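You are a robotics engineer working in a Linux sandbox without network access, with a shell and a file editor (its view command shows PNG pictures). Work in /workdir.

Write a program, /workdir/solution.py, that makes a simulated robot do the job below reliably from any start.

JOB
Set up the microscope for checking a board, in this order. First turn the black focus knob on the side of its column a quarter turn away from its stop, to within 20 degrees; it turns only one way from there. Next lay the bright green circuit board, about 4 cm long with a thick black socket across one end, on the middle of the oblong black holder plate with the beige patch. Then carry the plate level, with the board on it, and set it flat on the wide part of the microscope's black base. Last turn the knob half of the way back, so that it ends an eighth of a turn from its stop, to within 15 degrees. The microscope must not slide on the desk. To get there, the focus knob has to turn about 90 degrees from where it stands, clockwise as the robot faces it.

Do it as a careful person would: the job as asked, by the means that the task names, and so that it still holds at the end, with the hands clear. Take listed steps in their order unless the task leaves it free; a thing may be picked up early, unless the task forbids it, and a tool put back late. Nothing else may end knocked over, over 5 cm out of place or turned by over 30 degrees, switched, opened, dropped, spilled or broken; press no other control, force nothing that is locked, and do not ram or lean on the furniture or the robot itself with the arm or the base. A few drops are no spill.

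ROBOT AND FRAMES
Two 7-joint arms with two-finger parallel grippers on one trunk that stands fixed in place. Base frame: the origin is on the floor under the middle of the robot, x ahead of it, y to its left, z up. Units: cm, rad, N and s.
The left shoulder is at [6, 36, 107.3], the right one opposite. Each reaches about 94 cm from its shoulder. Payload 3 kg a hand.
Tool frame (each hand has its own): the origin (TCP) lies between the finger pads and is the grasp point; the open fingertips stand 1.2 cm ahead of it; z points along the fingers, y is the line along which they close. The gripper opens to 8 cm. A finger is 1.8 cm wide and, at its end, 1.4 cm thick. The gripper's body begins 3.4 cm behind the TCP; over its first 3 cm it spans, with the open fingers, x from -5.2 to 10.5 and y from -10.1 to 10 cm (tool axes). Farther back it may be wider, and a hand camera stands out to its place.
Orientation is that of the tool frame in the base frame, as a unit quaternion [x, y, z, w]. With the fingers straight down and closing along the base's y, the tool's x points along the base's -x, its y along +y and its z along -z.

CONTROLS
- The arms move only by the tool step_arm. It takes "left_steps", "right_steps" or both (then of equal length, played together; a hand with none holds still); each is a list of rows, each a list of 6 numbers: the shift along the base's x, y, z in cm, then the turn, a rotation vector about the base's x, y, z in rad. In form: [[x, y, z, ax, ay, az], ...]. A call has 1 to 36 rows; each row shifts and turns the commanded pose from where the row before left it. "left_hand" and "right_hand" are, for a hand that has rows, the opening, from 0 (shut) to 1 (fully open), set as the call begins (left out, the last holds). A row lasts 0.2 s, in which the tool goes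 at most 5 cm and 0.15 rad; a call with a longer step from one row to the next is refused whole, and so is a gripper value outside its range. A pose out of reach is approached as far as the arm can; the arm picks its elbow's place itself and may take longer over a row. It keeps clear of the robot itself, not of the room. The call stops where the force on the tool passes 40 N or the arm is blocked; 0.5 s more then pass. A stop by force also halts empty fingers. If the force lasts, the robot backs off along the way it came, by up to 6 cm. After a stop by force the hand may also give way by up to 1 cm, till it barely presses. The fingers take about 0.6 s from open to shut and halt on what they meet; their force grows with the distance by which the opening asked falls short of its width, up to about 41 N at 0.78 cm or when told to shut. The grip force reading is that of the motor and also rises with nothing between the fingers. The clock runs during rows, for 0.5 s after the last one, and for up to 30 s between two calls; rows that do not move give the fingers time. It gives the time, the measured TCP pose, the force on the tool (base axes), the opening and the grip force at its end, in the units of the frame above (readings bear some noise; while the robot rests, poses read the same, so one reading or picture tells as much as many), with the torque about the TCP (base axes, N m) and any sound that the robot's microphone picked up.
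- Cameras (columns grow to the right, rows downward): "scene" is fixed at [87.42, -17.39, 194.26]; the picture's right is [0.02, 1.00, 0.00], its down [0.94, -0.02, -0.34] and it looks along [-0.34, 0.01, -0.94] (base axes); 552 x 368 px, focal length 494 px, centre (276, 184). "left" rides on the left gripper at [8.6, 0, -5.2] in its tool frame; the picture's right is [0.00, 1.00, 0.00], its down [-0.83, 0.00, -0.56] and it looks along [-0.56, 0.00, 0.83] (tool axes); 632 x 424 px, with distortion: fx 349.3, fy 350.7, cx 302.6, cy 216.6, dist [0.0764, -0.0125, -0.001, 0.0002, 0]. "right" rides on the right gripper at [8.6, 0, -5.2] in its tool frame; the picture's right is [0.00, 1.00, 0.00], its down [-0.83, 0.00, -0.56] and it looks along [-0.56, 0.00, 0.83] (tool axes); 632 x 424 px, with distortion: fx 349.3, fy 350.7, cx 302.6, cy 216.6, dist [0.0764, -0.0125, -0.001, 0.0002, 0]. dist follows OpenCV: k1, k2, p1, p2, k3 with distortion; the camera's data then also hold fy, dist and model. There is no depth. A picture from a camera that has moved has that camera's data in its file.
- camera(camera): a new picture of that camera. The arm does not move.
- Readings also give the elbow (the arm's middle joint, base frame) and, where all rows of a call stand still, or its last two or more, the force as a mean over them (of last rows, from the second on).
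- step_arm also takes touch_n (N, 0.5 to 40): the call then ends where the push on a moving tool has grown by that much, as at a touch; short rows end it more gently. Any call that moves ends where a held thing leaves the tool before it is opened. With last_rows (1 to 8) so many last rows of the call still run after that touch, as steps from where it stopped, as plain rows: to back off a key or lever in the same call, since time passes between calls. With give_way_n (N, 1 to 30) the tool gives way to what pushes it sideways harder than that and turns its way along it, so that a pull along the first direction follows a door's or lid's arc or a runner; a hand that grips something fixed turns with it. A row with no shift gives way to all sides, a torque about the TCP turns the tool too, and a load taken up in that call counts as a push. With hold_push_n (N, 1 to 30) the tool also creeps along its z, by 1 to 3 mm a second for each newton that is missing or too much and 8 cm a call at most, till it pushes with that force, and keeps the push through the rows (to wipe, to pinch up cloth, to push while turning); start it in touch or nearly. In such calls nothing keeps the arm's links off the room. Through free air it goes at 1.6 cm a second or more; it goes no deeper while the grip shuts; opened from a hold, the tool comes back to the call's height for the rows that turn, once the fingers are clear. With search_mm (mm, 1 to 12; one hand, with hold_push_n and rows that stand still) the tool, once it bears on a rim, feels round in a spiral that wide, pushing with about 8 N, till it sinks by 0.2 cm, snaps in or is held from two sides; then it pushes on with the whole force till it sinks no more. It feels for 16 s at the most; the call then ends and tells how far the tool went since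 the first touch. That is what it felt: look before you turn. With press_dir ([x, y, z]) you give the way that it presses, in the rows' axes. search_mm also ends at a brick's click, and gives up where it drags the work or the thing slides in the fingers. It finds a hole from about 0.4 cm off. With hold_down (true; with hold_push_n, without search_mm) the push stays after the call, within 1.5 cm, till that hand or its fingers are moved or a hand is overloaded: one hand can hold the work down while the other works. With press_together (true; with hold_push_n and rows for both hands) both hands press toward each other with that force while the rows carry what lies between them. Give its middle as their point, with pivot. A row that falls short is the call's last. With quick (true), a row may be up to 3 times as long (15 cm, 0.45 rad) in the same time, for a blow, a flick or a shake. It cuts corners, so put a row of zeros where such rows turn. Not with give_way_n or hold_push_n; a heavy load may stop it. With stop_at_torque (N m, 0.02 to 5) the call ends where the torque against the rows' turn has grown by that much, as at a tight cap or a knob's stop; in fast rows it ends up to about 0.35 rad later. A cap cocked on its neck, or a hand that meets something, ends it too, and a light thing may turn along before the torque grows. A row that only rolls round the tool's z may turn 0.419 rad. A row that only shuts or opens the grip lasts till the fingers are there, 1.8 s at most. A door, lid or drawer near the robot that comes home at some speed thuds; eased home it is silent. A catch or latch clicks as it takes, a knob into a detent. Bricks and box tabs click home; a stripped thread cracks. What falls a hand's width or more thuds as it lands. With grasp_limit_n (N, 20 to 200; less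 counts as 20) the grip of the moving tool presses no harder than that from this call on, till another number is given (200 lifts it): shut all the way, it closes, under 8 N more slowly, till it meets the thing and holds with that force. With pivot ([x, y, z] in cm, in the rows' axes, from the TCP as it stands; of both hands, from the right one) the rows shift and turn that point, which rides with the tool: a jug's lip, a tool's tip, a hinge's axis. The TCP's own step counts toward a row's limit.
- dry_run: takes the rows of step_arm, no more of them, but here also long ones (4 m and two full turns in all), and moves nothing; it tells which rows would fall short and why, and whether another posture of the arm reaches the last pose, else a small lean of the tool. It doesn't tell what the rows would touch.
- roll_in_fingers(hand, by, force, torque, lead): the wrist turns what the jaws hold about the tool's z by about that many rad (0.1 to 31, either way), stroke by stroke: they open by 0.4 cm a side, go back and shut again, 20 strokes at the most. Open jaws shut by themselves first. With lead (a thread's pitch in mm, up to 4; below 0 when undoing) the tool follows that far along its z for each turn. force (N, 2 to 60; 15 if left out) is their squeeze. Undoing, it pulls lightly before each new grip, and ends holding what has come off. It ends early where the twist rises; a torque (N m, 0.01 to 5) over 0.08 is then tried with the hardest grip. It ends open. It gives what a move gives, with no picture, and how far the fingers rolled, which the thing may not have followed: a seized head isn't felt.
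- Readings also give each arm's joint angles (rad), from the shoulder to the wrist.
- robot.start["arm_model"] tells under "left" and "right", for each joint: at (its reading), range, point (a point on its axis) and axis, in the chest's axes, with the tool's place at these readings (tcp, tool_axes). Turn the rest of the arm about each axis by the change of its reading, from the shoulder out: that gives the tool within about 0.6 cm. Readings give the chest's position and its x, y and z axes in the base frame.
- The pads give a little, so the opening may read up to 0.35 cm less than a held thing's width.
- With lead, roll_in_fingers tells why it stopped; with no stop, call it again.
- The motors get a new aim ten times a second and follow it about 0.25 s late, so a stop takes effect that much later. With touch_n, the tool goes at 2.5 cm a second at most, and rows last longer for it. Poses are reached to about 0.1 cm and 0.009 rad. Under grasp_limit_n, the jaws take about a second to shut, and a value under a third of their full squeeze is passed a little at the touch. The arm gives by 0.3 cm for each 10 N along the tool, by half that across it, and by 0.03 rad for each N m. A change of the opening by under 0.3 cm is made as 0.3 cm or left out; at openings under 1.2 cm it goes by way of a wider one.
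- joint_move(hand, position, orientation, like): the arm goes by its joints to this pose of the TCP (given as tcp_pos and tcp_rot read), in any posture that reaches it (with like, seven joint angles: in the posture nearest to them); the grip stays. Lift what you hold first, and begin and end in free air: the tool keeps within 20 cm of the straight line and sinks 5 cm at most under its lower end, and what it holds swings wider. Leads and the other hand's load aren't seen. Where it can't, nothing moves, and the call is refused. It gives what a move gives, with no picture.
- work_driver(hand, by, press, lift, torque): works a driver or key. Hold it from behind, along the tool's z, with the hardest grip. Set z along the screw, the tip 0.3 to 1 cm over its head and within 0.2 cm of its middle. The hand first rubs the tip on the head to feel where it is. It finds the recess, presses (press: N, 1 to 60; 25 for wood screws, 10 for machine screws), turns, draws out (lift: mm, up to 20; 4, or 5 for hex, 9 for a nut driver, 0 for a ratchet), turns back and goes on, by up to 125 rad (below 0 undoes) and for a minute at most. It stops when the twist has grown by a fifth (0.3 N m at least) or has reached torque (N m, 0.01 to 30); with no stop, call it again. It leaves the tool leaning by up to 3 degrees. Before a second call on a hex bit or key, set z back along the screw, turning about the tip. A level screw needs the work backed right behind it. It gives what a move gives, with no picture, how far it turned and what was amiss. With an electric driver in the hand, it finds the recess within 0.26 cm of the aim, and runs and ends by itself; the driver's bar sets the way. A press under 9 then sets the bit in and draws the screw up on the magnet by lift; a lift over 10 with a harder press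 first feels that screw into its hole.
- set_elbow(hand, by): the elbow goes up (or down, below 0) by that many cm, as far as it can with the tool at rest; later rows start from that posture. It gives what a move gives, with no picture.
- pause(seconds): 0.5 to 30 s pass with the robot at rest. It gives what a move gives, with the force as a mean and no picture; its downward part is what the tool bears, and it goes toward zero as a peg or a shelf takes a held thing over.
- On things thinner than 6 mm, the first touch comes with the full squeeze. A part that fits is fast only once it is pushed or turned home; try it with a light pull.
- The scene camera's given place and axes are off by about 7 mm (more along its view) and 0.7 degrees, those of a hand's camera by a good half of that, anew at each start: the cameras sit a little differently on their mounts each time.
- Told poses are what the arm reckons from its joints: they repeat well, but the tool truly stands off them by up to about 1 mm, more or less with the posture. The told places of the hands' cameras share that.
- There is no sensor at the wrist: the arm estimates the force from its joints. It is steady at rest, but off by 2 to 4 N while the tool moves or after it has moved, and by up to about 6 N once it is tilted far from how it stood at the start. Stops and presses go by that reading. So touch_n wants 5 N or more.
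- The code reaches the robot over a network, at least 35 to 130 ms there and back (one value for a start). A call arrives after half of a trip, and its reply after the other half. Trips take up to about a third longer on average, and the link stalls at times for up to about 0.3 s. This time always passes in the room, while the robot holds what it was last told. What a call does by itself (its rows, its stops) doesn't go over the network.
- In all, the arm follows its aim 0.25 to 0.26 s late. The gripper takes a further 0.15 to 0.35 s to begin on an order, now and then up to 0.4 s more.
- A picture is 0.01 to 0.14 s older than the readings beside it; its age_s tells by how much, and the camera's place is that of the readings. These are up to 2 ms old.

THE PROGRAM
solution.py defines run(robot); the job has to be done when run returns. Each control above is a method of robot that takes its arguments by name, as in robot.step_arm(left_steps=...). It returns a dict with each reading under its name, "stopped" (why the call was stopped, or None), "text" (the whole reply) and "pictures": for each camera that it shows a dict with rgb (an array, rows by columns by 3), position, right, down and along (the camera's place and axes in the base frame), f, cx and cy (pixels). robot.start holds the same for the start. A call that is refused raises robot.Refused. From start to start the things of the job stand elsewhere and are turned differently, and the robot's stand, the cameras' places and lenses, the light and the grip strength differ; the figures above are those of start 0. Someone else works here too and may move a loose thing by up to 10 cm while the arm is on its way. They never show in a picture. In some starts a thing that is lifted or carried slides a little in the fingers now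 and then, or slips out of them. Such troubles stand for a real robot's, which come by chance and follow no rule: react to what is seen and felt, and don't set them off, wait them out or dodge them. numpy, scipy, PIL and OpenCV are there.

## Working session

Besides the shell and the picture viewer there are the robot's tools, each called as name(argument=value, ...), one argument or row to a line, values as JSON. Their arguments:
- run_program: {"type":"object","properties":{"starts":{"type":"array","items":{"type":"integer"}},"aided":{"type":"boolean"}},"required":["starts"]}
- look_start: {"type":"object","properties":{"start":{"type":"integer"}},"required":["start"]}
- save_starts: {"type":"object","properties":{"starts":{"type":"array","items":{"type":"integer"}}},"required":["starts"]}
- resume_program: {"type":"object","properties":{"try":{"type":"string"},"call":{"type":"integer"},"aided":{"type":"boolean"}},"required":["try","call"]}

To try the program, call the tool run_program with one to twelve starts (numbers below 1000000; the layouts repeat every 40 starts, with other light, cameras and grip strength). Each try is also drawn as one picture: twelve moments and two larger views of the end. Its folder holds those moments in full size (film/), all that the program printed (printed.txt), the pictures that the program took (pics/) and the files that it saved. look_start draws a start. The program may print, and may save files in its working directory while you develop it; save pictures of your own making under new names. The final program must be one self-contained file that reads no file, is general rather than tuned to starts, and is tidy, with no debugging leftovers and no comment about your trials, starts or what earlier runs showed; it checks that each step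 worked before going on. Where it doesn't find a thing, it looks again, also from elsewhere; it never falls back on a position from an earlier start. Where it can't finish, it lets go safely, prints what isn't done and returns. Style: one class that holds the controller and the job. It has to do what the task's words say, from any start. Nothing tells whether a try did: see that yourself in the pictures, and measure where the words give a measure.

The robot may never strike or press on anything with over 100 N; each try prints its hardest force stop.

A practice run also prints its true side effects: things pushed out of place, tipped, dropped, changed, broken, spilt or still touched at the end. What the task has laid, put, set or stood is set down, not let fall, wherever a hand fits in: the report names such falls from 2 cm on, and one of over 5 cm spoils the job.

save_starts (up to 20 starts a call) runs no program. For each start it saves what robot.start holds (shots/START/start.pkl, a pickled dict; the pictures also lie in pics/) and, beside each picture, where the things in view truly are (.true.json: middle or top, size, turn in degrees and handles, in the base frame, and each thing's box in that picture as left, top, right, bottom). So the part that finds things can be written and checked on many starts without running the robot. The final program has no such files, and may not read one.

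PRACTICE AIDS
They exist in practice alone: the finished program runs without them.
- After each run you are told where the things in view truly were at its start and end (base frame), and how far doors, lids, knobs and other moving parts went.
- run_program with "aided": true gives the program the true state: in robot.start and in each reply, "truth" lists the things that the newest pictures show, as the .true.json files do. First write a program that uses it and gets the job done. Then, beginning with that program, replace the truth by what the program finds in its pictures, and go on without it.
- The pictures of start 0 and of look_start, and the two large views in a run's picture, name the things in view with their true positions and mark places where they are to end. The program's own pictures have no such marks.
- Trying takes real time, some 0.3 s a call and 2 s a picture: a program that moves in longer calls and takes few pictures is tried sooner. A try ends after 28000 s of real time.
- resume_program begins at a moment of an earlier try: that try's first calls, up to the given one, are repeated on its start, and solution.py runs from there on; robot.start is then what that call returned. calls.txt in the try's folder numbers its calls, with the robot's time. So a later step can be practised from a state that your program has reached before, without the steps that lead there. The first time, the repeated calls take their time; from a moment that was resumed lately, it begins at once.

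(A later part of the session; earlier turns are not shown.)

```bash
cd /workdir && ls -la . dev runs && cat dev/p1_geometry.py
```

```text
.:
total 36
drwxr-xr-x  7 agent agent 4096 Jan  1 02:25 .
drwxr-xr-x 22 root  root  4096 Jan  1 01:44 ..
drwxr-xr-x  3 agent agent 4096 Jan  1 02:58 dev
drwxr-xr-x  2 agent agent 4096 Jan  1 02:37 pics
drwxr-xr-x  8 agent agent 4096 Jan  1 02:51 runs
drwxr-xr-x 42 agent agent 4096 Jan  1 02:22 shots
-rw-r--r--  1 agent agent 2799 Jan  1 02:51 solution.py
drwxr-xr-x  3 agent agent 4096 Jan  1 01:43 start0
-rw-r--r--  1 agent agent  700 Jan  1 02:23 tab.py

dev:
total 92
drwxr-xr-x 3 agent agent  4096 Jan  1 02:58 .
drwxr-xr-x 7 agent agent  4096 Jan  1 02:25 ..
drwxr-xr-x 2 agent agent  4096 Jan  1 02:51 __pycache__
-rw-r--r-- 1 agent agent  3115 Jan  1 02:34 ba.py
-rw-r--r-- 1 agent agent  1608 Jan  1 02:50 body.py
-rw-r--r-- 1 agent agent  1602 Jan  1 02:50 coarse.py
-rw-r--r-- 1 agent agent  1966 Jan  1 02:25 ex.py
-rw-r--r-- 1 agent agent  1558 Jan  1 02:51 feas.py
-rw-r--r-- 1 agent agent   142 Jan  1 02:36 finger.pkl
-rw-r--r-- 1 agent agent  3693 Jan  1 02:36 fit_finger.py
-rw-r--r-- 1 agent agent  3949 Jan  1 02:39 fit_scope.py
-rw-r--r-- 1 agent agent  1811 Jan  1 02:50 kin.py
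-rw-r--r-- 1 agent agent  4005 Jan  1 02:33 mfit.py
-rw-r--r-- 1 agent agent  9763 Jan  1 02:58 p1_geometry.py
-rw-r--r-- 1 agent agent 20124 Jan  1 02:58 p2_vision.py
-rw-r--r-- 1 agent agent  1010 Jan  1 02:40 scope.pkl
-rw-r--r-- 1 agent agent   950 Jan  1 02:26 sheet.py

runs:
total 32
drwxr-xr-x 8 agent agent 4096 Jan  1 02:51 .
drwxr-xr-x 7 agent agent 4096 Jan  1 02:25 ..
drwxr-xr-x 3 agent agent 4096 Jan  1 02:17 002_start1
drwxr-xr-x 4 agent agent 4096 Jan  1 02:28 004_start28
drwxr-xr-x 4 agent agent 4096 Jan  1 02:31 005_start28
drwxr-xr-x 4 agent agent 4096 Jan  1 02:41 006_start28
drwxr-xr-x 4 agent agent 4096 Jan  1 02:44 007_start28
drwxr-xr-x 4 agent agent 4096 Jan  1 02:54 008_start28
"""Sets up the stereo microscope: knob a quarter turn, board on plate, plate on base, knob half back.

Things are found by colour patterns, measured by fitting the outlines of their shapes to the hand
cameras' pictures, and reached on paths that are checked against a model of the arms and the desk.
Lengths are in cm, angles in rad unless a name says degrees; a pose is a 4 x 4 matrix.
"""
from itertools import product
from types import SimpleNamespace

import cv2
import numpy as np
from scipy import ndimage
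from scipy.spatial import ConvexHull
from scipy.spatial.transform import Rotation

HANDS = ("left", "right")
X, Y, Z = np.eye(3)
STILL = [0.0] * 6

USUAL_DESK_HEIGHT = 76.0        # a first guess; pictures and touch correct it
TIP = 1.2                       # from the TCP to the fingertips
PAD = 0.85                      # half of a finger's width
FULL_OPENING = 8.0

# The microscope's frame: on the desk under the column, x toward the eyepieces, the knob toward -y.
BASE_TOP = 1.6
KNOB = np.array([0.0, -4.55, 20.0])
KNOB_WIDTH = 4.1
RISE_PER_DEGREE = 1 / 60        # the knob and the head climb the column as the knob turns
PLATE_SPOT = 10.7               # x of the plate's middle on the wide part of the base

# The plate's frame: under its middle, x toward the beige patch.
PLATE_SIZE = np.array([14.7, 7.15, 0.8])
PLATE_MIDDLE = np.array([0.0, 0.2, PLATE_SIZE[2]])      # of the free top, beside the raised edge

# The board's frame: under its middle, x toward the socket.
SOCKET = np.array([1.72, 0.08, 0.0])
SOCKET_SIZE = np.array([0.85, 3.12, 0.7])


# ---------------------------------------------------------------- geometry

def unit(v):
    return v / np.linalg.norm(v, axis=-1, keepdims=True)


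def pose(position=(0, 0, 0), turn=(0, 0, 0)):
    """The pose with this position and rotation vector."""
    result = np.eye(4)
    result[:3, :3] = Rotation.from_rotvec(turn).as_matrix()
    result[:3, 3] = position
    return result


def facing(position, z, y):
    """The pose at a position with these z and y axes."""
    result = pose(position)
    result[:3, :3] = np.stack([np.cross(y, z), y, z], 1)
    return result


def shifted(frame, shift):
    return pose(shift) @ frame


def inverse(frame):
    return np.linalg.inv(frame)


def carry(frame, points):
    """Points given in a frame (or in each of many), in the axes that the frame is given in."""
    return points @ np.swapaxes(frame[..., :3, :3], -1, -2) + frame[..., None, :3, 3]


def heading(frame):
    return np.arctan2(frame[1, 0], frame[0, 0])


def wrapped(angle):
    return (angle + np.pi) % (2 * np.pi) - np.pi


def difference(start, end):
    """Shift and rotation vector, in base axes, that lead from start to end (or many of them)."""
    turn = end[..., :3, :3] @ np.swapaxes(start[..., :3, :3], -1, -2)
    vector = Rotation.from_matrix(turn.reshape(-1, 3, 3)).as_rotvec().reshape(turn.shape[:-1])
    return end[..., :3, 3] - start[..., :3, 3], vector


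def gap(start, end):
    """Distance and angle between two poses."""
    return tuple(np.linalg.norm(part, axis=-1) for part in difference(start, end))


def between(keys, step, turn):
    """Fills in paths (n, k, 4, 4) with evenly spaced poses; also gives the keys' new indices."""
    poses, indices = [keys[:, 0]], [0]
    for k in range(keys.shape[1] - 1):
        start = keys[:, k]
        shift, vector = difference(start, keys[:, k + 1])
        count = int(max(np.linalg.norm(shift, axis=1).max() / step,
                        np.linalg.norm(vector, axis=1).max() / turn)) + 1
        for share in np.arange(1, count + 1) / count:
            filled = start.copy()
            filled[:, :3, :3] = Rotation.from_rotvec(vector * share).as_matrix() @ start[:, :3, :3]
            filled[:, :3, 3] += shift * share
            poses.append(filled)
        indices.append(len(poses) - 1)
    return np.stack(poses, 1), indices


def lattice(*axes):
    """All points whose coordinates are taken from these lists."""
    return np.array(list(product(*axes)), float)


def to_box(points, middle, half):
    beyond = np.abs(points - middle) - half
    return np.linalg.norm(np.maximum(beyond, 0), axis=-1) + np.minimum(beyond.max(-1), 0)


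def to_drum(points, x, y, radius, bottom, top):
    side = np.hypot(points[..., 0] - x, points[..., 1] - y) - radius
    end = np.maximum(bottom - points[..., 2], points[..., 2] - top)
    return np.hypot(np.maximum(side, 0), np.maximum(end, 0)) + np.minimum(np.maximum(side, end), 0)


def to_rod(points, start, end, radius):
    start, span = np.array(start), np.subtract(end, start)
    share = np.clip((points - start) @ span / (span @ span), 0, 1)
    return np.linalg.norm(points - start - share[..., None] * span, axis=-1) - radius


def outside_base(points):
    """How far points of the microscope's frame lie outside its base, seen from above."""
    x, y = points[..., 0], np.abs(points[..., 1])
    return np.max([x - 15.9, -2.9 - x, y - 14.2, 0.843 * y - 0.538 * x - 5.05], 0)


def to_microscope(points, rise):
    """Distance of points of the microscope's frame from all of it above the base but the knob."""
    head = points - rise * Z
    return np.min([to_drum(points, 0, 0, 1.5, 0, 33.6),
                   to_drum(points, 0, 0, 2.3, 0, 3.2),
                   to_box(head, (0, 0, 20), (2.55, 2.55, 3)),
                   to_box(head, (4, 0.3, 19.3), (3, 1.5, 1.2)),
                   to_drum(head, 9.3, 0.73, 4.2, 12.2, 14.2),
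                   to_drum(head, 9.3, 0.73, 3.8, 13, 27.1),
                   to_rod(head, (10.5, 3.3, 26.3), (15.7, 3.9, 31.9), 1.8),
                   to_rod(head, (10.5, -1.85, 26.3), (15.7, -2.45, 31.9), 1.8)], 0)


# ---------------------------------------------------------------- the arms

def beads(start, end, count, radius):
    return np.c_[np.linspace(start, end, count), np.full(count, radius)]


# Spheres (x, y, z, radius) that cover the hand, its camera and the wrist, in the tool's frame.
HAND_SPHERES = np.vstack(
    [beads((x, -8.9, -4.7), (x, 8.9, -4.7), 9, 1.3) for x in (-1, 1)]
    + [beads((0, -8, -7), (0, 8, -7), 7, 2.4), beads((0, -7.5, -11.5), (0, 7.5, -11.5), 4, 2.8),
       beads((-4.1, -1.1, -5.5), (-4.1, 1.1, -5.5), 2, 1.3),
       beads((-4.1, -1.1, -7.5), (-4.1, 1.1, -7.5), 2, 1.3),
       beads((9.3, -1, -6.3), (9.3, 1, -6.3), 2, 1.8), beads((3.5, 0, -9), (7, 0, -7.3), 3, 1.0),
       beads((0, 0, -13), (0, 0, -15.5), 2, 4.9), beads((0, 0, -19), (0, 0, -25), 3, 5.4)])


def finger_spheres(opening):
    finger = np.array([[0, 0.7, 0.3, 0.9], [0, 1.4, -1.2, 1.0], [0, 1.9, -2.8, 1.1]])
    finger[:, 1] += opening / 2
    return np.vstack([finger, finger * [1, -1, 1, 1]])


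def read_arm(start, hand):
    """The arm's joints in the base frame, from the robot's own model."""
    model = start["arm_model"][hand]
    chest = pose(start["chest position"])
    chest[:3, :3] = np.transpose(start["chest axes"])
    axes = unit(np.array(model["axis"]) @ chest[:3, :3].T)
    tool = pose(model["tcp"], Rotation.from_matrix(np.transpose(model["tool_axes"])).as_rotvec())
    low, high = np.transpose(model["range"])
    return SimpleNamespace(zero=np.array(model["at"]), low=low, high=high, axes=axes,
                           points=carry(chest, np.array(model["point"])), tool=chest @ tool,
                           skews=[np.cross(np.eye(3), axis) for axis in axes],
                           side=1 if hand == "left" else -1)


def forward(arm, joints):
    """Tool poses, and the joints' points and axes, for postures (n, 7)."""
    frame = np.tile(np.eye(4), (len(joints), 1, 1))
    points, axes = [], []
    for j, skew in enumerate(arm.skews):
        turn = frame[:, :3, :3]
        points.append(turn @ arm.points[j] + frame[:, :3, 3])
        axes.append(turn @ arm.axes[j])
        angle = (joints[:, j] - arm.zero[j])[:, None, None]
        turn = turn @ (np.eye(3) + np.sin(angle) * skew + (1 - np.cos(angle)) * (skew @ skew))
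        frame[:, :3, :3] = turn
        frame[:, :3, 3] = points[-1] - turn @ arm.points[j]
    return frame @ arm.tool, np.stack(points, 1), np.stack(axes, 1)


def solve(arm, goals, joints, rounds):
    """Moves postures toward tool poses by least joint motion, as the robot does; also the miss."""
    lever = 30.0
    for done in range(rounds + 1):
        tool, points, axes = forward(arm, joints)
        shift = goals[:, :3, 3] - tool[:, :3, 3]
        if done == rounds:
            twist = np.linalg.norm(goals[:, :3, :3] - tool[:, :3, :3], axis=(1, 2))
            return joints, np.linalg.norm(shift, axis=1) + 10 * twist
        error = np.c_[shift / lever, np.cross(tool[:, :3, :3], goals[:, :3, :3], axis=1).sum(2) / 2]
        jacobian = np.concatenate([np.cross(axes, tool[:, None, :3, 3] - points) / lever, axes], 2)
        damping = (1e-4 + 0.05 * (error ** 2).sum(1))[:, None, None] * np.eye(6)
        step = jacobian @ np.linalg.solve(jacobian.transpose(0, 2, 1) @ jacobian + damping,
                                          error[..., None])
        joints = np.clip(joints + np.clip(step[..., 0], -0.4, 0.4), arm.low, arm.high)


LINK_RADII = np.array([5.2, 5.8, 3.6, 3.8, 5.2, 6, 6, 6.2, 6.2, 6.5])


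def link_spheres(arm, points, axes):
    """Middles (n, 10, 3) of the spheres that cover forearm, elbow and upper arm."""
    wrist, elbow = points[:, 4], points[:, 3]
    along = axes[:, 4] * np.sign((axes[:, 4] * (wrist - elbow)).sum(1))[:, None]
    bulge = -arm.side * axes[:, 5]
    forearm = [wrist - back * along + out * bulge
               for back, out in ((0, 0), (0, 7), (8, 9), (13, 8), (18, 4), (22, 0), (29, 0))]
    return np.stack(forearm + [elbow + 5.5 * axes[:, 3], elbow - 5.5 * axes[:, 3],
                               0.7 * points[:, 2] + 0.3 * points[:, 1]], 1)
```

```bash
cd /workdir && cat dev/p2_vision.py
```

```text
# ---------------------------------------------------------------- shapes of the things

DARK, PLAIN, LIGHT = -1, 0, 1


def lathe(origin, axis, profile, sides=24):
    """Corners of a round body; the profile lists (distance along the axis, radius)."""
    axis = unit(np.array(axis, float))
    across = unit(np.cross(axis, Z if abs(axis[2]) < 0.99 else X))
    angles = np.arange(sides) * 2 * np.pi / sides
    ring = np.outer(np.cos(angles), across) + np.outer(np.sin(angles), np.cross(axis, across))
    return np.vstack([np.add(origin, along * axis) + radius * ring for along, radius in profile])


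def slab(corners, bottom, top, radius=0.02, bevel=0.0):
    """Corners of a flat body whose outline runs round these points at some radius."""
    profile = [(bottom, radius - bevel), (bottom + bevel, radius),
               (top - bevel, radius), (top, radius - bevel)]
    return np.vstack([lathe((x, y, 0), Z, profile, 16) for x, y in corners])


def solid(corners, shade, rises=False):
    """A convex part of a thing, with its faces and the edges between them."""
    hull = ConvexHull(corners)
    face, k = np.divmod(np.arange(hull.neighbors.size), 3)
    edges = np.c_[hull.simplices[face, (k + 1) % 3], hull.simplices[face, (k + 2) % 3],
                  face, hull.neighbors[face, k]]
    return SimpleNamespace(corners=corners, faces=hull.equations, shade=shade, rises=rises,
                           planes=np.unique(hull.equations.round(4), axis=0),
                           edges=edges[edges[:, 2] < edges[:, 3]], middle=corners.mean(0))


def microscope_parts():
    head = (9.31, 0.74, 0)
    fixed = [(np.vstack([slab(lattice([13.57], [-11.88, 11.88]), 0, 1.55, 2.32, 0.2),
                         slab(lattice([-0.81], [-3.05, 3.05]), 0, 1.55, 2.04, 0.2)]), DARK),
             (lathe((0, 0, 0), Z, [(1.5, 2.15), (2.8, 2.15), (3.2, 1.5)]), PLAIN),
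             (lathe((0, 0, 0), Z, [(3.2, 1.49), (33.1, 1.49)]), PLAIN)]
    rising = [(slab(lattice([-2.23, 2.23], [-2.23, 2.23]), 17.05, 22.95, 0.3, 0.2), DARK),
              (lathe((0, 0, 20), -Y, [(3.87, 1.87), (4.06, 2.07), (4.6, 2.07), (4.8, 1.87)]), DARK),
              (lathe((0, 0, 20), -Y, [(2.5, 0.95), (3.87, 0.95)]), DARK),
              (slab(lattice([2.2, 6.5], [-0.96, 1.52]), 18.2, 20.57, 0.2, 0.12), DARK),
              (lathe(head, Z, [(12.6, 4.15), (14.17, 4.15)]), DARK),
              (lathe(head, Z, [(15.33, 3.53), (17.34, 3.53)]), DARK),
              (lathe(head, Z, [(14.17, 3.28), (22.5, 3.28)]), LIGHT),
              (lathe(head, Z, [(22.5, 3.28), (23.2, 3.79), (26.23, 3.79), (27.2, 2.82)]), LIGHT)]
    for side in (-1, 1):
        top, down = (16.12, 0.73 + 3.16 * side, 32.42), (-0.64, -0.06 * side, -0.7)
        rising += [(lathe(top, down, [(0, 1.47), (2.57, 1.47)]), DARK),
                   (lathe(top, down, [(2.57, 1.29), (9.5, 1.29)]), LIGHT)]
    return [solid(*part) for part in fixed] + [solid(*part, rises=True) for part in rising]


def plate_parts():
    length, width, top = PLATE_SIZE
    body = lattice([0.6 - length / 2, length / 2 - 0.6], [0.6 - width / 2, width / 2 - 0.6])
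    patch = [(1.32, 1.83), (4.12, 2.83), (4.76, 0.47), (4.4, -1.17), (2.79, -1.45), (1.37, -0.84)]
    tape = [(0.82, -1.12), (1.37, -0.78), (7.46, -1.14), (8.29, -2.09), (8.32, -3.12), (0.9, -2.78)]
    return [solid(slab(body, 0, top, 0.6, 0.1), DARK), solid(slab(patch, top, top + 0.05), LIGHT),
            solid(slab(tape, top, top + 0.03), LIGHT)]


def board_parts():
    card = [(-2.1, 1.87), (1.3, 1.78), (1.43, -1.82), (-1.68, -1.47)]
    socket = SOCKET[:2] + lattice([-0.5, 0.5], [-0.5, 0.5]) * SOCKET_SIZE[:2]
    return [solid(slab(card, 0, 0.16), PLAIN), solid(slab(socket, 0, SOCKET_SIZE[2]), DARK)]


# A pattern lists (colour, height, weight, points seen from above): what a thing looks like roughly.
MICROSCOPE_PATTERN = [
    ("drab", 1.5, 2, [(x, y) for x, y in lattice(range(0, 16, 3), range(-12, 13, 3))
                      if outside_base(np.array([x, y])) < -1]),
    ("dark", 1.5, 2, [(14, -11), (14, 11), (14, -7), (14, 7), (10, -9), (10, 9), (6, -6), (6, 6),
                      (14.5, 0), (2, -4), (2, 4)]),
    ("desk", 0, 2, [(x, side * (0.64 * x + 9.5)) for x in range(0, 13, 3) for side in (-1, 1)]
     + [(19, y) for y in range(-12, 13, 6)]),
    ("drab", 13.5, 1, lattice([7, 11.5], [-1.5, 3])),
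    ("dark", 20, 1, [(-1, -1), (-1, 1), (1, -1), (1, 1), (0, -3.5), (4, 0)]),
    ("white", 25, 2, lattice([7.5, 9.3, 11], [-1, 0.7, 2.5])),
    ("dark", 31.5, 1.5, [(15.3, -2.4), (15.3, 3.9)]),
    ("drab", 31.5, 0.5, [(0, 0)])]
PLATE_PATTERN = [
    ("grey", 0.8, 2, lattice([-6.3, -4.7, -3.1], [-2.5, -0.8, 0.8, 2.5])),
    ("dark", 0.8, 1, [(6, 0.5), (6, 2.3), (-6, -2.5), (-4, -2.5), (0, 2.8), (-1, -2.8)]),
    ("beige", 0.8, 2.5, [(3, 0), (3.5, 1.3), (3.8, 0), (3, 1), (3, -2), (4.7, -2), (6.3, -2.1)]),
    ("desk", 0.4, 2, np.vstack([lattice(range(-6, 7, 3), [-4.9, 4.9]),
                                lattice([-8.7, 9.2], [-1, 2])]))]
BOARD_PATTERN = [
    ("green", 0.2, 3, [(-1.6, 1.4), (-1.6, 0), (-1.2, -1), (-0.4, -1.1), (0.3, -1.1), (0.3, 0),
                       (0.3, 1.3), (-0.6, 1.5)]),
    ("dark", 0.6, 1.5, lattice([1.75], [-1, 0, 1.1])),
    ("ground", 0.2, 2, np.vstack([lattice([-1.5, 0, 1.5], [-2.8, 2.8]),
                                  lattice([-3, 3.2], [-1.2, 1.2])]))]

# Edges of a dark finger pad: start, end and the way out of the pad, y counted from its inner face.
PAD_EDGES = np.array([[(0.83, 0.952, 0.98), (0.83, 0.954, -0.29), Y],
                      [(0.65, 0.808, -0.41), (-0.75, 0.803, -0.41), Y],
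                      [(0.785, 0.1, 1.18), (0.785, 0.65, 1.18), Z],
                      [(-0.83, 0.1, -0.41), (-0.83, 0.55, -0.41), -X]])


# ---------------------------------------------------------------- pictures

def ramp(value, start, end):
    return np.clip((value - start) / (end - start), 0, 1)


def colour_maps(rgb):
    """How well each pixel fits each colour, with the orange desk as the measure of the light."""
    image = cv2.GaussianBlur(rgb.astype(np.float32), (0, 0), 0.7) + 1
    r, g, b = cv2.split(image)
    orange = (r > 90) & (b < 0.6 * r) & (g < 0.75 * r) & (g > 0.42 * r) & (g > b)
    if orange.mean() > 0.02:
        usual = np.array([200, 118, 74], np.float32)
        gain = usual / np.median(image[orange], 0)
        r, g, b = cv2.split(image * np.sqrt(gain * gain.mean()))
    top, low = np.maximum(np.maximum(r, g), b), np.minimum(np.minimum(r, g), b)
    neutral = ramp(top - low - 0.15 * top, 28, 12)
    maps = {"desk": ramp(g / r, 0.86, 0.78) * ramp(r, 60, 90) * ramp(b / r, 0.18, 0.26)
            * ramp(b / g, 1.05, 0.95) * ramp(g / r, 0.35, 0.45),
            "orange": ramp(g / r, 0.72, 0.68) * ramp(r, 80, 110) * ramp(b / g, 0.9, 0.8),
            "dark": ramp(top, 95, 60) * neutral,
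            "grey": ramp(top, 140, 105) * neutral,
            "white": ramp(low, 90, 130) * neutral,
            "drab": neutral,
            "beige": ramp(top, 70, 100) * ramp(g / r, 0.78, 0.86) * ramp(g / r, 1.15, 1.05)
            * ramp(b / g, 0.97, 0.9),
            "green": ramp(g / r, 0.92, 1.15) * ramp(b / g, 0.85, 0.68) * ramp(g, 45, 65)}
    maps["ground"] = np.maximum(np.maximum(maps["desk"], maps["grey"]), 0.6 * maps["beige"])
    return maps


def project(view, points, frame=None):
    """Pixels at which a view shows points; those far outside its field get pixels far off it."""
    frame = view.frame if frame is None else frame
    seen = (points - frame[:3, 3]) @ frame[:3, :3]
    depth = np.maximum(seen[..., 2], 0.5)
    x, y = seen[..., 0] / depth, seen[..., 1] / depth
    k1, k2, p1, p2, k3 = view.dist
    square = np.minimum(x * x + y * y, 3)
    scale = 1 + square * (k1 + square * (k2 + square * k3))
    pixels = np.stack([x * scale + 2 * p1 * x * y + p2 * (square + 2 * x * x),
                       y * scale + 2 * p2 * x * y + p1 * (square + 2 * y * y)], -1)
    return np.where(seen[..., 2:] > 0.5, np.clip(pixels, -9, 9) * view.focal + view.centre, -9999)


def sample(image, pixels):
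    """An image's values at a table of pixels; zero outside it."""
    return cv2.remap(image, pixels.astype(np.float32), None, cv2.INTER_LINEAR)


def ground(middle, reach, cell):
    """A square table of points on a level plane round a middle, its rows along x."""
    steps = np.arange(-int(reach / cell), int(reach / cell) + 1) * cell
    return middle + np.stack([*np.meshgrid(steps, steps, indexing="ij"),
                              np.zeros((len(steps),) * 2)], -1)


def colour_at(views, colour, points, unseen):
    """The mean fit of a colour at a table of points, over the views that show them."""
    total, count = 0.3 * unseen, 0.3
    for view in views:
        pixels = project(view, points)
        shown = sample(view.open, pixels)
        total, count = total + shown * sample(view.colours[colour], pixels), count + shown
    return total / count


def match_pattern(views, pattern, middle, reach, cell, count=1):
    """The places within reach of a middle that look most like a pattern, as (score, pose)."""
    border = int(max(np.hypot(*np.transpose(part[3])).max() for part in pattern) / cell) + 2
    points = ground(middle, reach + border * cell, cell)
    size = len(points) - 2 * border
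    layers = [colour_at(views, colour, points + height * Z, 0.35).astype(np.float32)
              for colour, height, _, _ in pattern]
    yaws = np.radians(np.arange(0, 360, 7.5))
    scores = np.zeros((len(yaws), size, size), np.float32)
    for score, yaw in zip(scores, yaws):
        turn = pose(turn=yaw * Z)[:2, :2]
        for layer, (_, _, weight, spots) in zip(layers, pattern):
            cells = np.rint(np.array(spots) @ turn.T / cell).astype(int) + border
            score += weight / len(cells) * sum(layer[i:i + size, j:j + size] for i, j in cells)
    best = scores.max(0) / sum(part[2] for part in pattern)
    peaks = np.argwhere(best == ndimage.maximum_filter(best, border | 1))
    peaks = sorted(map(tuple, peaks), key=lambda peak: -best[peak])[:count]
    return [(best[i, j], pose(points[i + border, j + border], yaws[scores[:, i, j].argmax()] * Z))
            for i, j in peaks]


def first_hit(part, eye, rays):
    """How far rays from an eye go before they meet a part."""
    slope = rays @ part.planes[:, :3].T
    length = -(part.planes[:, :3] @ eye + part.planes[:, 3]) / np.where(slope == 0, 1e-9, slope)
    enter = np.where(slope < 0, length, 0).max(1)
    return np.where(enter < np.where(slope >= 0, length, np.inf).min(1), enter, np.inf)


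def outline(parts, eye, rise, focal):
    """Points on the outlines of a thing's parts that an eye in its frame can see.

    Gives the points, the way along and out of each outline, whether the point rises with the
    head, and whether the picture gets lighter (1) or darker (-1) outward, or either (0).
    """
    found = []
    for part in parts:
        here = eye - part.rises * rise * Z
        front = part.faces[:, :3] @ here + part.faces[:, 3] > 0
        rim = part.edges[front[part.edges[:, 2]] != front[part.edges[:, 3]]]
        start = part.corners[rim[:, 0]]
        span = part.corners[rim[:, 1]] - start
        lengths = focal * np.linalg.norm(unit(start + span - here) - unit(start - here), axis=1)
        marks = np.arange(2, lengths.sum(), 4)
        edge = np.searchsorted(lengths.cumsum(), marks)
        share = 1 - (lengths.cumsum()[edge] - marks) / lengths[edge]
        points, along = start[edge] + share[:, None] * span[edge], unit(span[edge])
        out = unit(np.cross(along, points - here))
        out *= np.sign((out * (points - part.middle)).sum(1))[:, None]
        distance = np.linalg.norm(points - here, axis=1)
        inner, outer = (unit(points - here + side * out * distance[:, None] * 2.5 / focal)
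                        for side in (-1, 1))
        own = np.minimum(first_hit(part, here, inner), distance)
        visible, behind = np.ones(len(points), bool), np.full(len(points), np.inf)
        backdrop = np.full(len(points), 2)
        for other in parts:
            if other is not part:
                there = eye - other.rises * rise * Z
                beside = first_hit(other, there, outer)
                visible &= (first_hit(other, there, inner) > own - 0.02) & (beside > distance - 0.5)
                backdrop[beside < behind] = other.shade
                behind = np.minimum(behind, beside)
        contrast = np.where(part.shade == DARK, 1, np.where(backdrop == DARK, -1, 0))
        found.append(np.c_[points, along, out, np.full(len(points), part.rises), contrast]
                     [visible & (backdrop != part.shade)])
    found = np.vstack(found)
    return found[:, :3], found[:, 3:6], found[:, 6:9], found[:, 9], found[:, 10]


def find_edges(view, frame, points, along, out, contrast, reach):
    """Looks across expected edges for real ones: their pixels, normals, and which were found."""
    pixels = project(view, points, frame)
    tangent = unit(project(view, points + 0.01 * along, frame) - pixels + 1e-9)
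    normal = tangent[:, ::-1] * [1, -1]
    normal *= np.sign(((project(view, points + 0.01 * out, frame) - pixels) * normal).sum(1))[:, None]
    steps = np.arange(-reach - 1, reach + 1.1, 0.5)
    across = pixels[:, None] + normal[:, None] * steps[:, None]
    profile = sum(sample(view.smooth, across + side * tangent[:, None]) for side in (-1.5, 0, 1.5))
    slope = (profile[:, 2:] - profile[:, :-2]) / 3
    fitting = contrast[:, None] * (slope.max(2) + slope.min(2)) >= 0
    strength = np.sqrt((slope ** 2).mean(2)) * fitting * (sample(view.open, across)[:, 1:-1] > 0.99)
    before, peak, after = strength[:, :-2], strength[:, 1:-1], strength[:, 2:]
    merit = ((peak >= before) & (peak > after) & (before > 0) & (after > 0)
             ) * np.minimum(peak, 15 + 0.2 * peak) * np.exp(-(steps[2:-2] / reach) ** 2)
    best = np.arange(len(points)), merit.argmax(1)
    bend = np.minimum(before[best] - 2 * peak[best] + after[best], -1e-6)
    offset = steps[2:-2][best[1]] + 0.25 * np.clip((before[best] - after[best]) / bend, -2, 2)
    return pixels + normal * offset[:, None], normal, (merit[best] > 0) & (peak[best] > 4)


def linearised(misses, values, reach):
    """Normal equations of a robust least squares step for a function that gives misses in pixels."""
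    miss = misses(values)
    slopes = np.stack([misses(values + 1e-4 * step) - miss for step in np.eye(len(values))], 1) / 1e-4
    weights = 0.25 / (1 + (4 * miss / reach) ** 2)
    return slopes.T @ (slopes * weights[:, None]), slopes.T @ (weights * miss), miss


def moved(frame, change):
    return frame @ pose(change[:3], change[3:6])


def fit_shape(parts, start, rise, doubt, views, reaches):
    """Fits a thing's pose and its head's rise to views, each of which may be off by its own doubt.

    doubt is the spread of the first guess: shift and turn in the thing's axes, and rise.
    Gives the pose, the rise and the share of the outline in view that lies on an edge.
    """
    prior = np.diag(np.r_[np.array(doubt, float) ** -2, np.zeros(6 * len(views))])
    for k, view in enumerate(views):
        prior[7 + 6 * k:13 + 6 * k, 7 + 6 * k:13 + 6 * k] = np.linalg.inv(view.doubt)
    values = np.zeros(len(prior))
    for reach in reaches:
        matrix, gradient, expected, met = prior.copy(), prior @ values, 20, 0
        for k, view in enumerate(views):
            own = np.r_[:7, 7 + 6 * k:13 + 6 * k]

            def camera(v):
                return inverse(moved(start, v)) @ moved(view.frame, v[7:])

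            frame = camera(values[own])
            points, along, out, rises, contrast = outline(parts, frame[:3, 3], rise + values[6],
                                                          view.focal[0])
            if not len(points):
                continue
            points, lifts = points + rise * rises[:, None] * Z, rises[:, None] * Z
            placed = points + values[6] * lifts
            edges, normals, found = find_edges(view, frame, placed, along, out, contrast, reach)

            def misses(v):
                pixels = project(view, points + v[6] * lifts, camera(v))
                return ((pixels - edges) * normals).sum(1)[found]

            square, slope, miss = linearised(misses, values[own], reach)
            matrix[np.ix_(own, own)] += square
            gradient[own] += slope
            expected += (sample(view.open, project(view, placed, frame)[None]) > 0.99).sum()
            met += (np.abs(miss) < 1.3).sum()
        values -= np.linalg.solve(matrix, gradient)
    return moved(start, values), rise + values[6], met / expected


def fit_mount(views, mount):
    """A hand camera's true pose in the tool's frame and its doubt, from the open fingers' pads."""
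    shares = np.linspace(0, 1, 9)[:, None]
    points = np.vstack([start + shares * (end - start) for start, end, _ in PAD_EDGES])
    along = np.repeat(unit(PAD_EDGES[:, 1] - PAD_EDGES[:, 0]), len(shares), 0)
    points, along, out = (np.vstack([side, side * [1, -1, 1]]) for side in (
        points + FULL_OPENING / 2 * Y, along, np.repeat(PAD_EDGES[:, 2], len(shares), 0)))
    shifts = lattice(*[np.arange(-1.2, 1.21, 0.08)] * 2, np.arange(-1.8, 1.81, 0.15))
    inner, outer = (project(views[0], points + side * out - (shifts @ mount[:3, :3].T)[:, None], mount)
                    for side in (-0.09, 0.09))
    shown = np.maximum(inner[..., 1], outer[..., 1]) < views[0].smooth.shape[0] - 2
    merit = 0
    for view in views:
        shade = np.log(view.smooth.mean(2) + 20)
        step = np.clip(sample(shade, outer) - sample(shade, inner), -0.5, 0.8)
        merit = merit + (step * shown).sum(1) / (shown.sum(1) + 15)
    values = np.r_[shifts[merit.argmax()], 0, 0, 0]
    prior = np.diag(np.array([0.3, 0.3, 0.5, 0.005, 0.005, 0.005]) ** -2)
    for reach in (6, 5, 4, 3, 2.5):
        matrix, gradient = prior.copy(), prior @ values
        for view in views:
            whole = SimpleNamespace(**{**vars(view), "open": np.ones_like(view.open)})
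            edges, normals, found = find_edges(whole, moved(mount, values), points, along, out,
                                               np.ones(len(points)), reach)
            square, slope, _ = linearised(
                lambda v: ((project(view, points, moved(mount, v)) - edges) * normals).sum(1)[found],
                values, reach)
            matrix, gradient = matrix + square / len(views), gradient + slope / len(views)
        values = values - np.linalg.solve(matrix, gradient)
    return moved(mount, values), np.linalg.inv(matrix)


def stereo_points(first, second):
    """Points on everything but the bare desk that two views side by side both show."""
    line = second.frame[:3, 3] - first.frame[:3, 3]
    if line @ first.frame[:3, 0] < 0:
        return stereo_points(second, first)
    down = unit(np.cross(first.frame[:3, 2], line))
    axes = np.stack([unit(line), down, np.cross(unit(line), down)])
    focal, (rows, columns), spare = first.focal[0], first.open.shape, 128
    u, v = np.meshgrid(np.arange(-spare, columns) - first.centre[0], np.arange(rows) - first.centre[1])
    rays = np.stack([u / focal, v / focal, np.ones_like(u)], -1) @ axes
    pixels = [project(view, view.frame[:3, 3] + 10 * rays) for view in (first, second)]
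    images = [sample(view.smooth, p).astype(np.uint8) for view, p in zip((first, second), pixels)]
    matcher = cv2.StereoSGBM_create(16, spare - 16, 5, P1=600, P2=4800, disp12MaxDiff=1,
                                    uniquenessRatio=12, speckleWindowSize=120, speckleRange=1,
                                    mode=cv2.STEREO_SGBM_MODE_HH)
    disparity = matcher.compute(*images) / 16
    partner = np.stack(np.meshgrid(np.arange(u.shape[1]), np.arange(rows)), -1) \
        - disparity[..., None] * [1, 0]
    usable = [sample(view.open * (1 - view.colours["desk"]), p)
              for view, p in zip((first, second), pixels)]
    good = (disparity >= 16) & (usable[0] > 0.9) & (sample(usable[1], partner) > 0.9)
    return first.frame[:3, 3] + rays[good] * (focal * np.linalg.norm(line) / disparity[good])[:, None]
```

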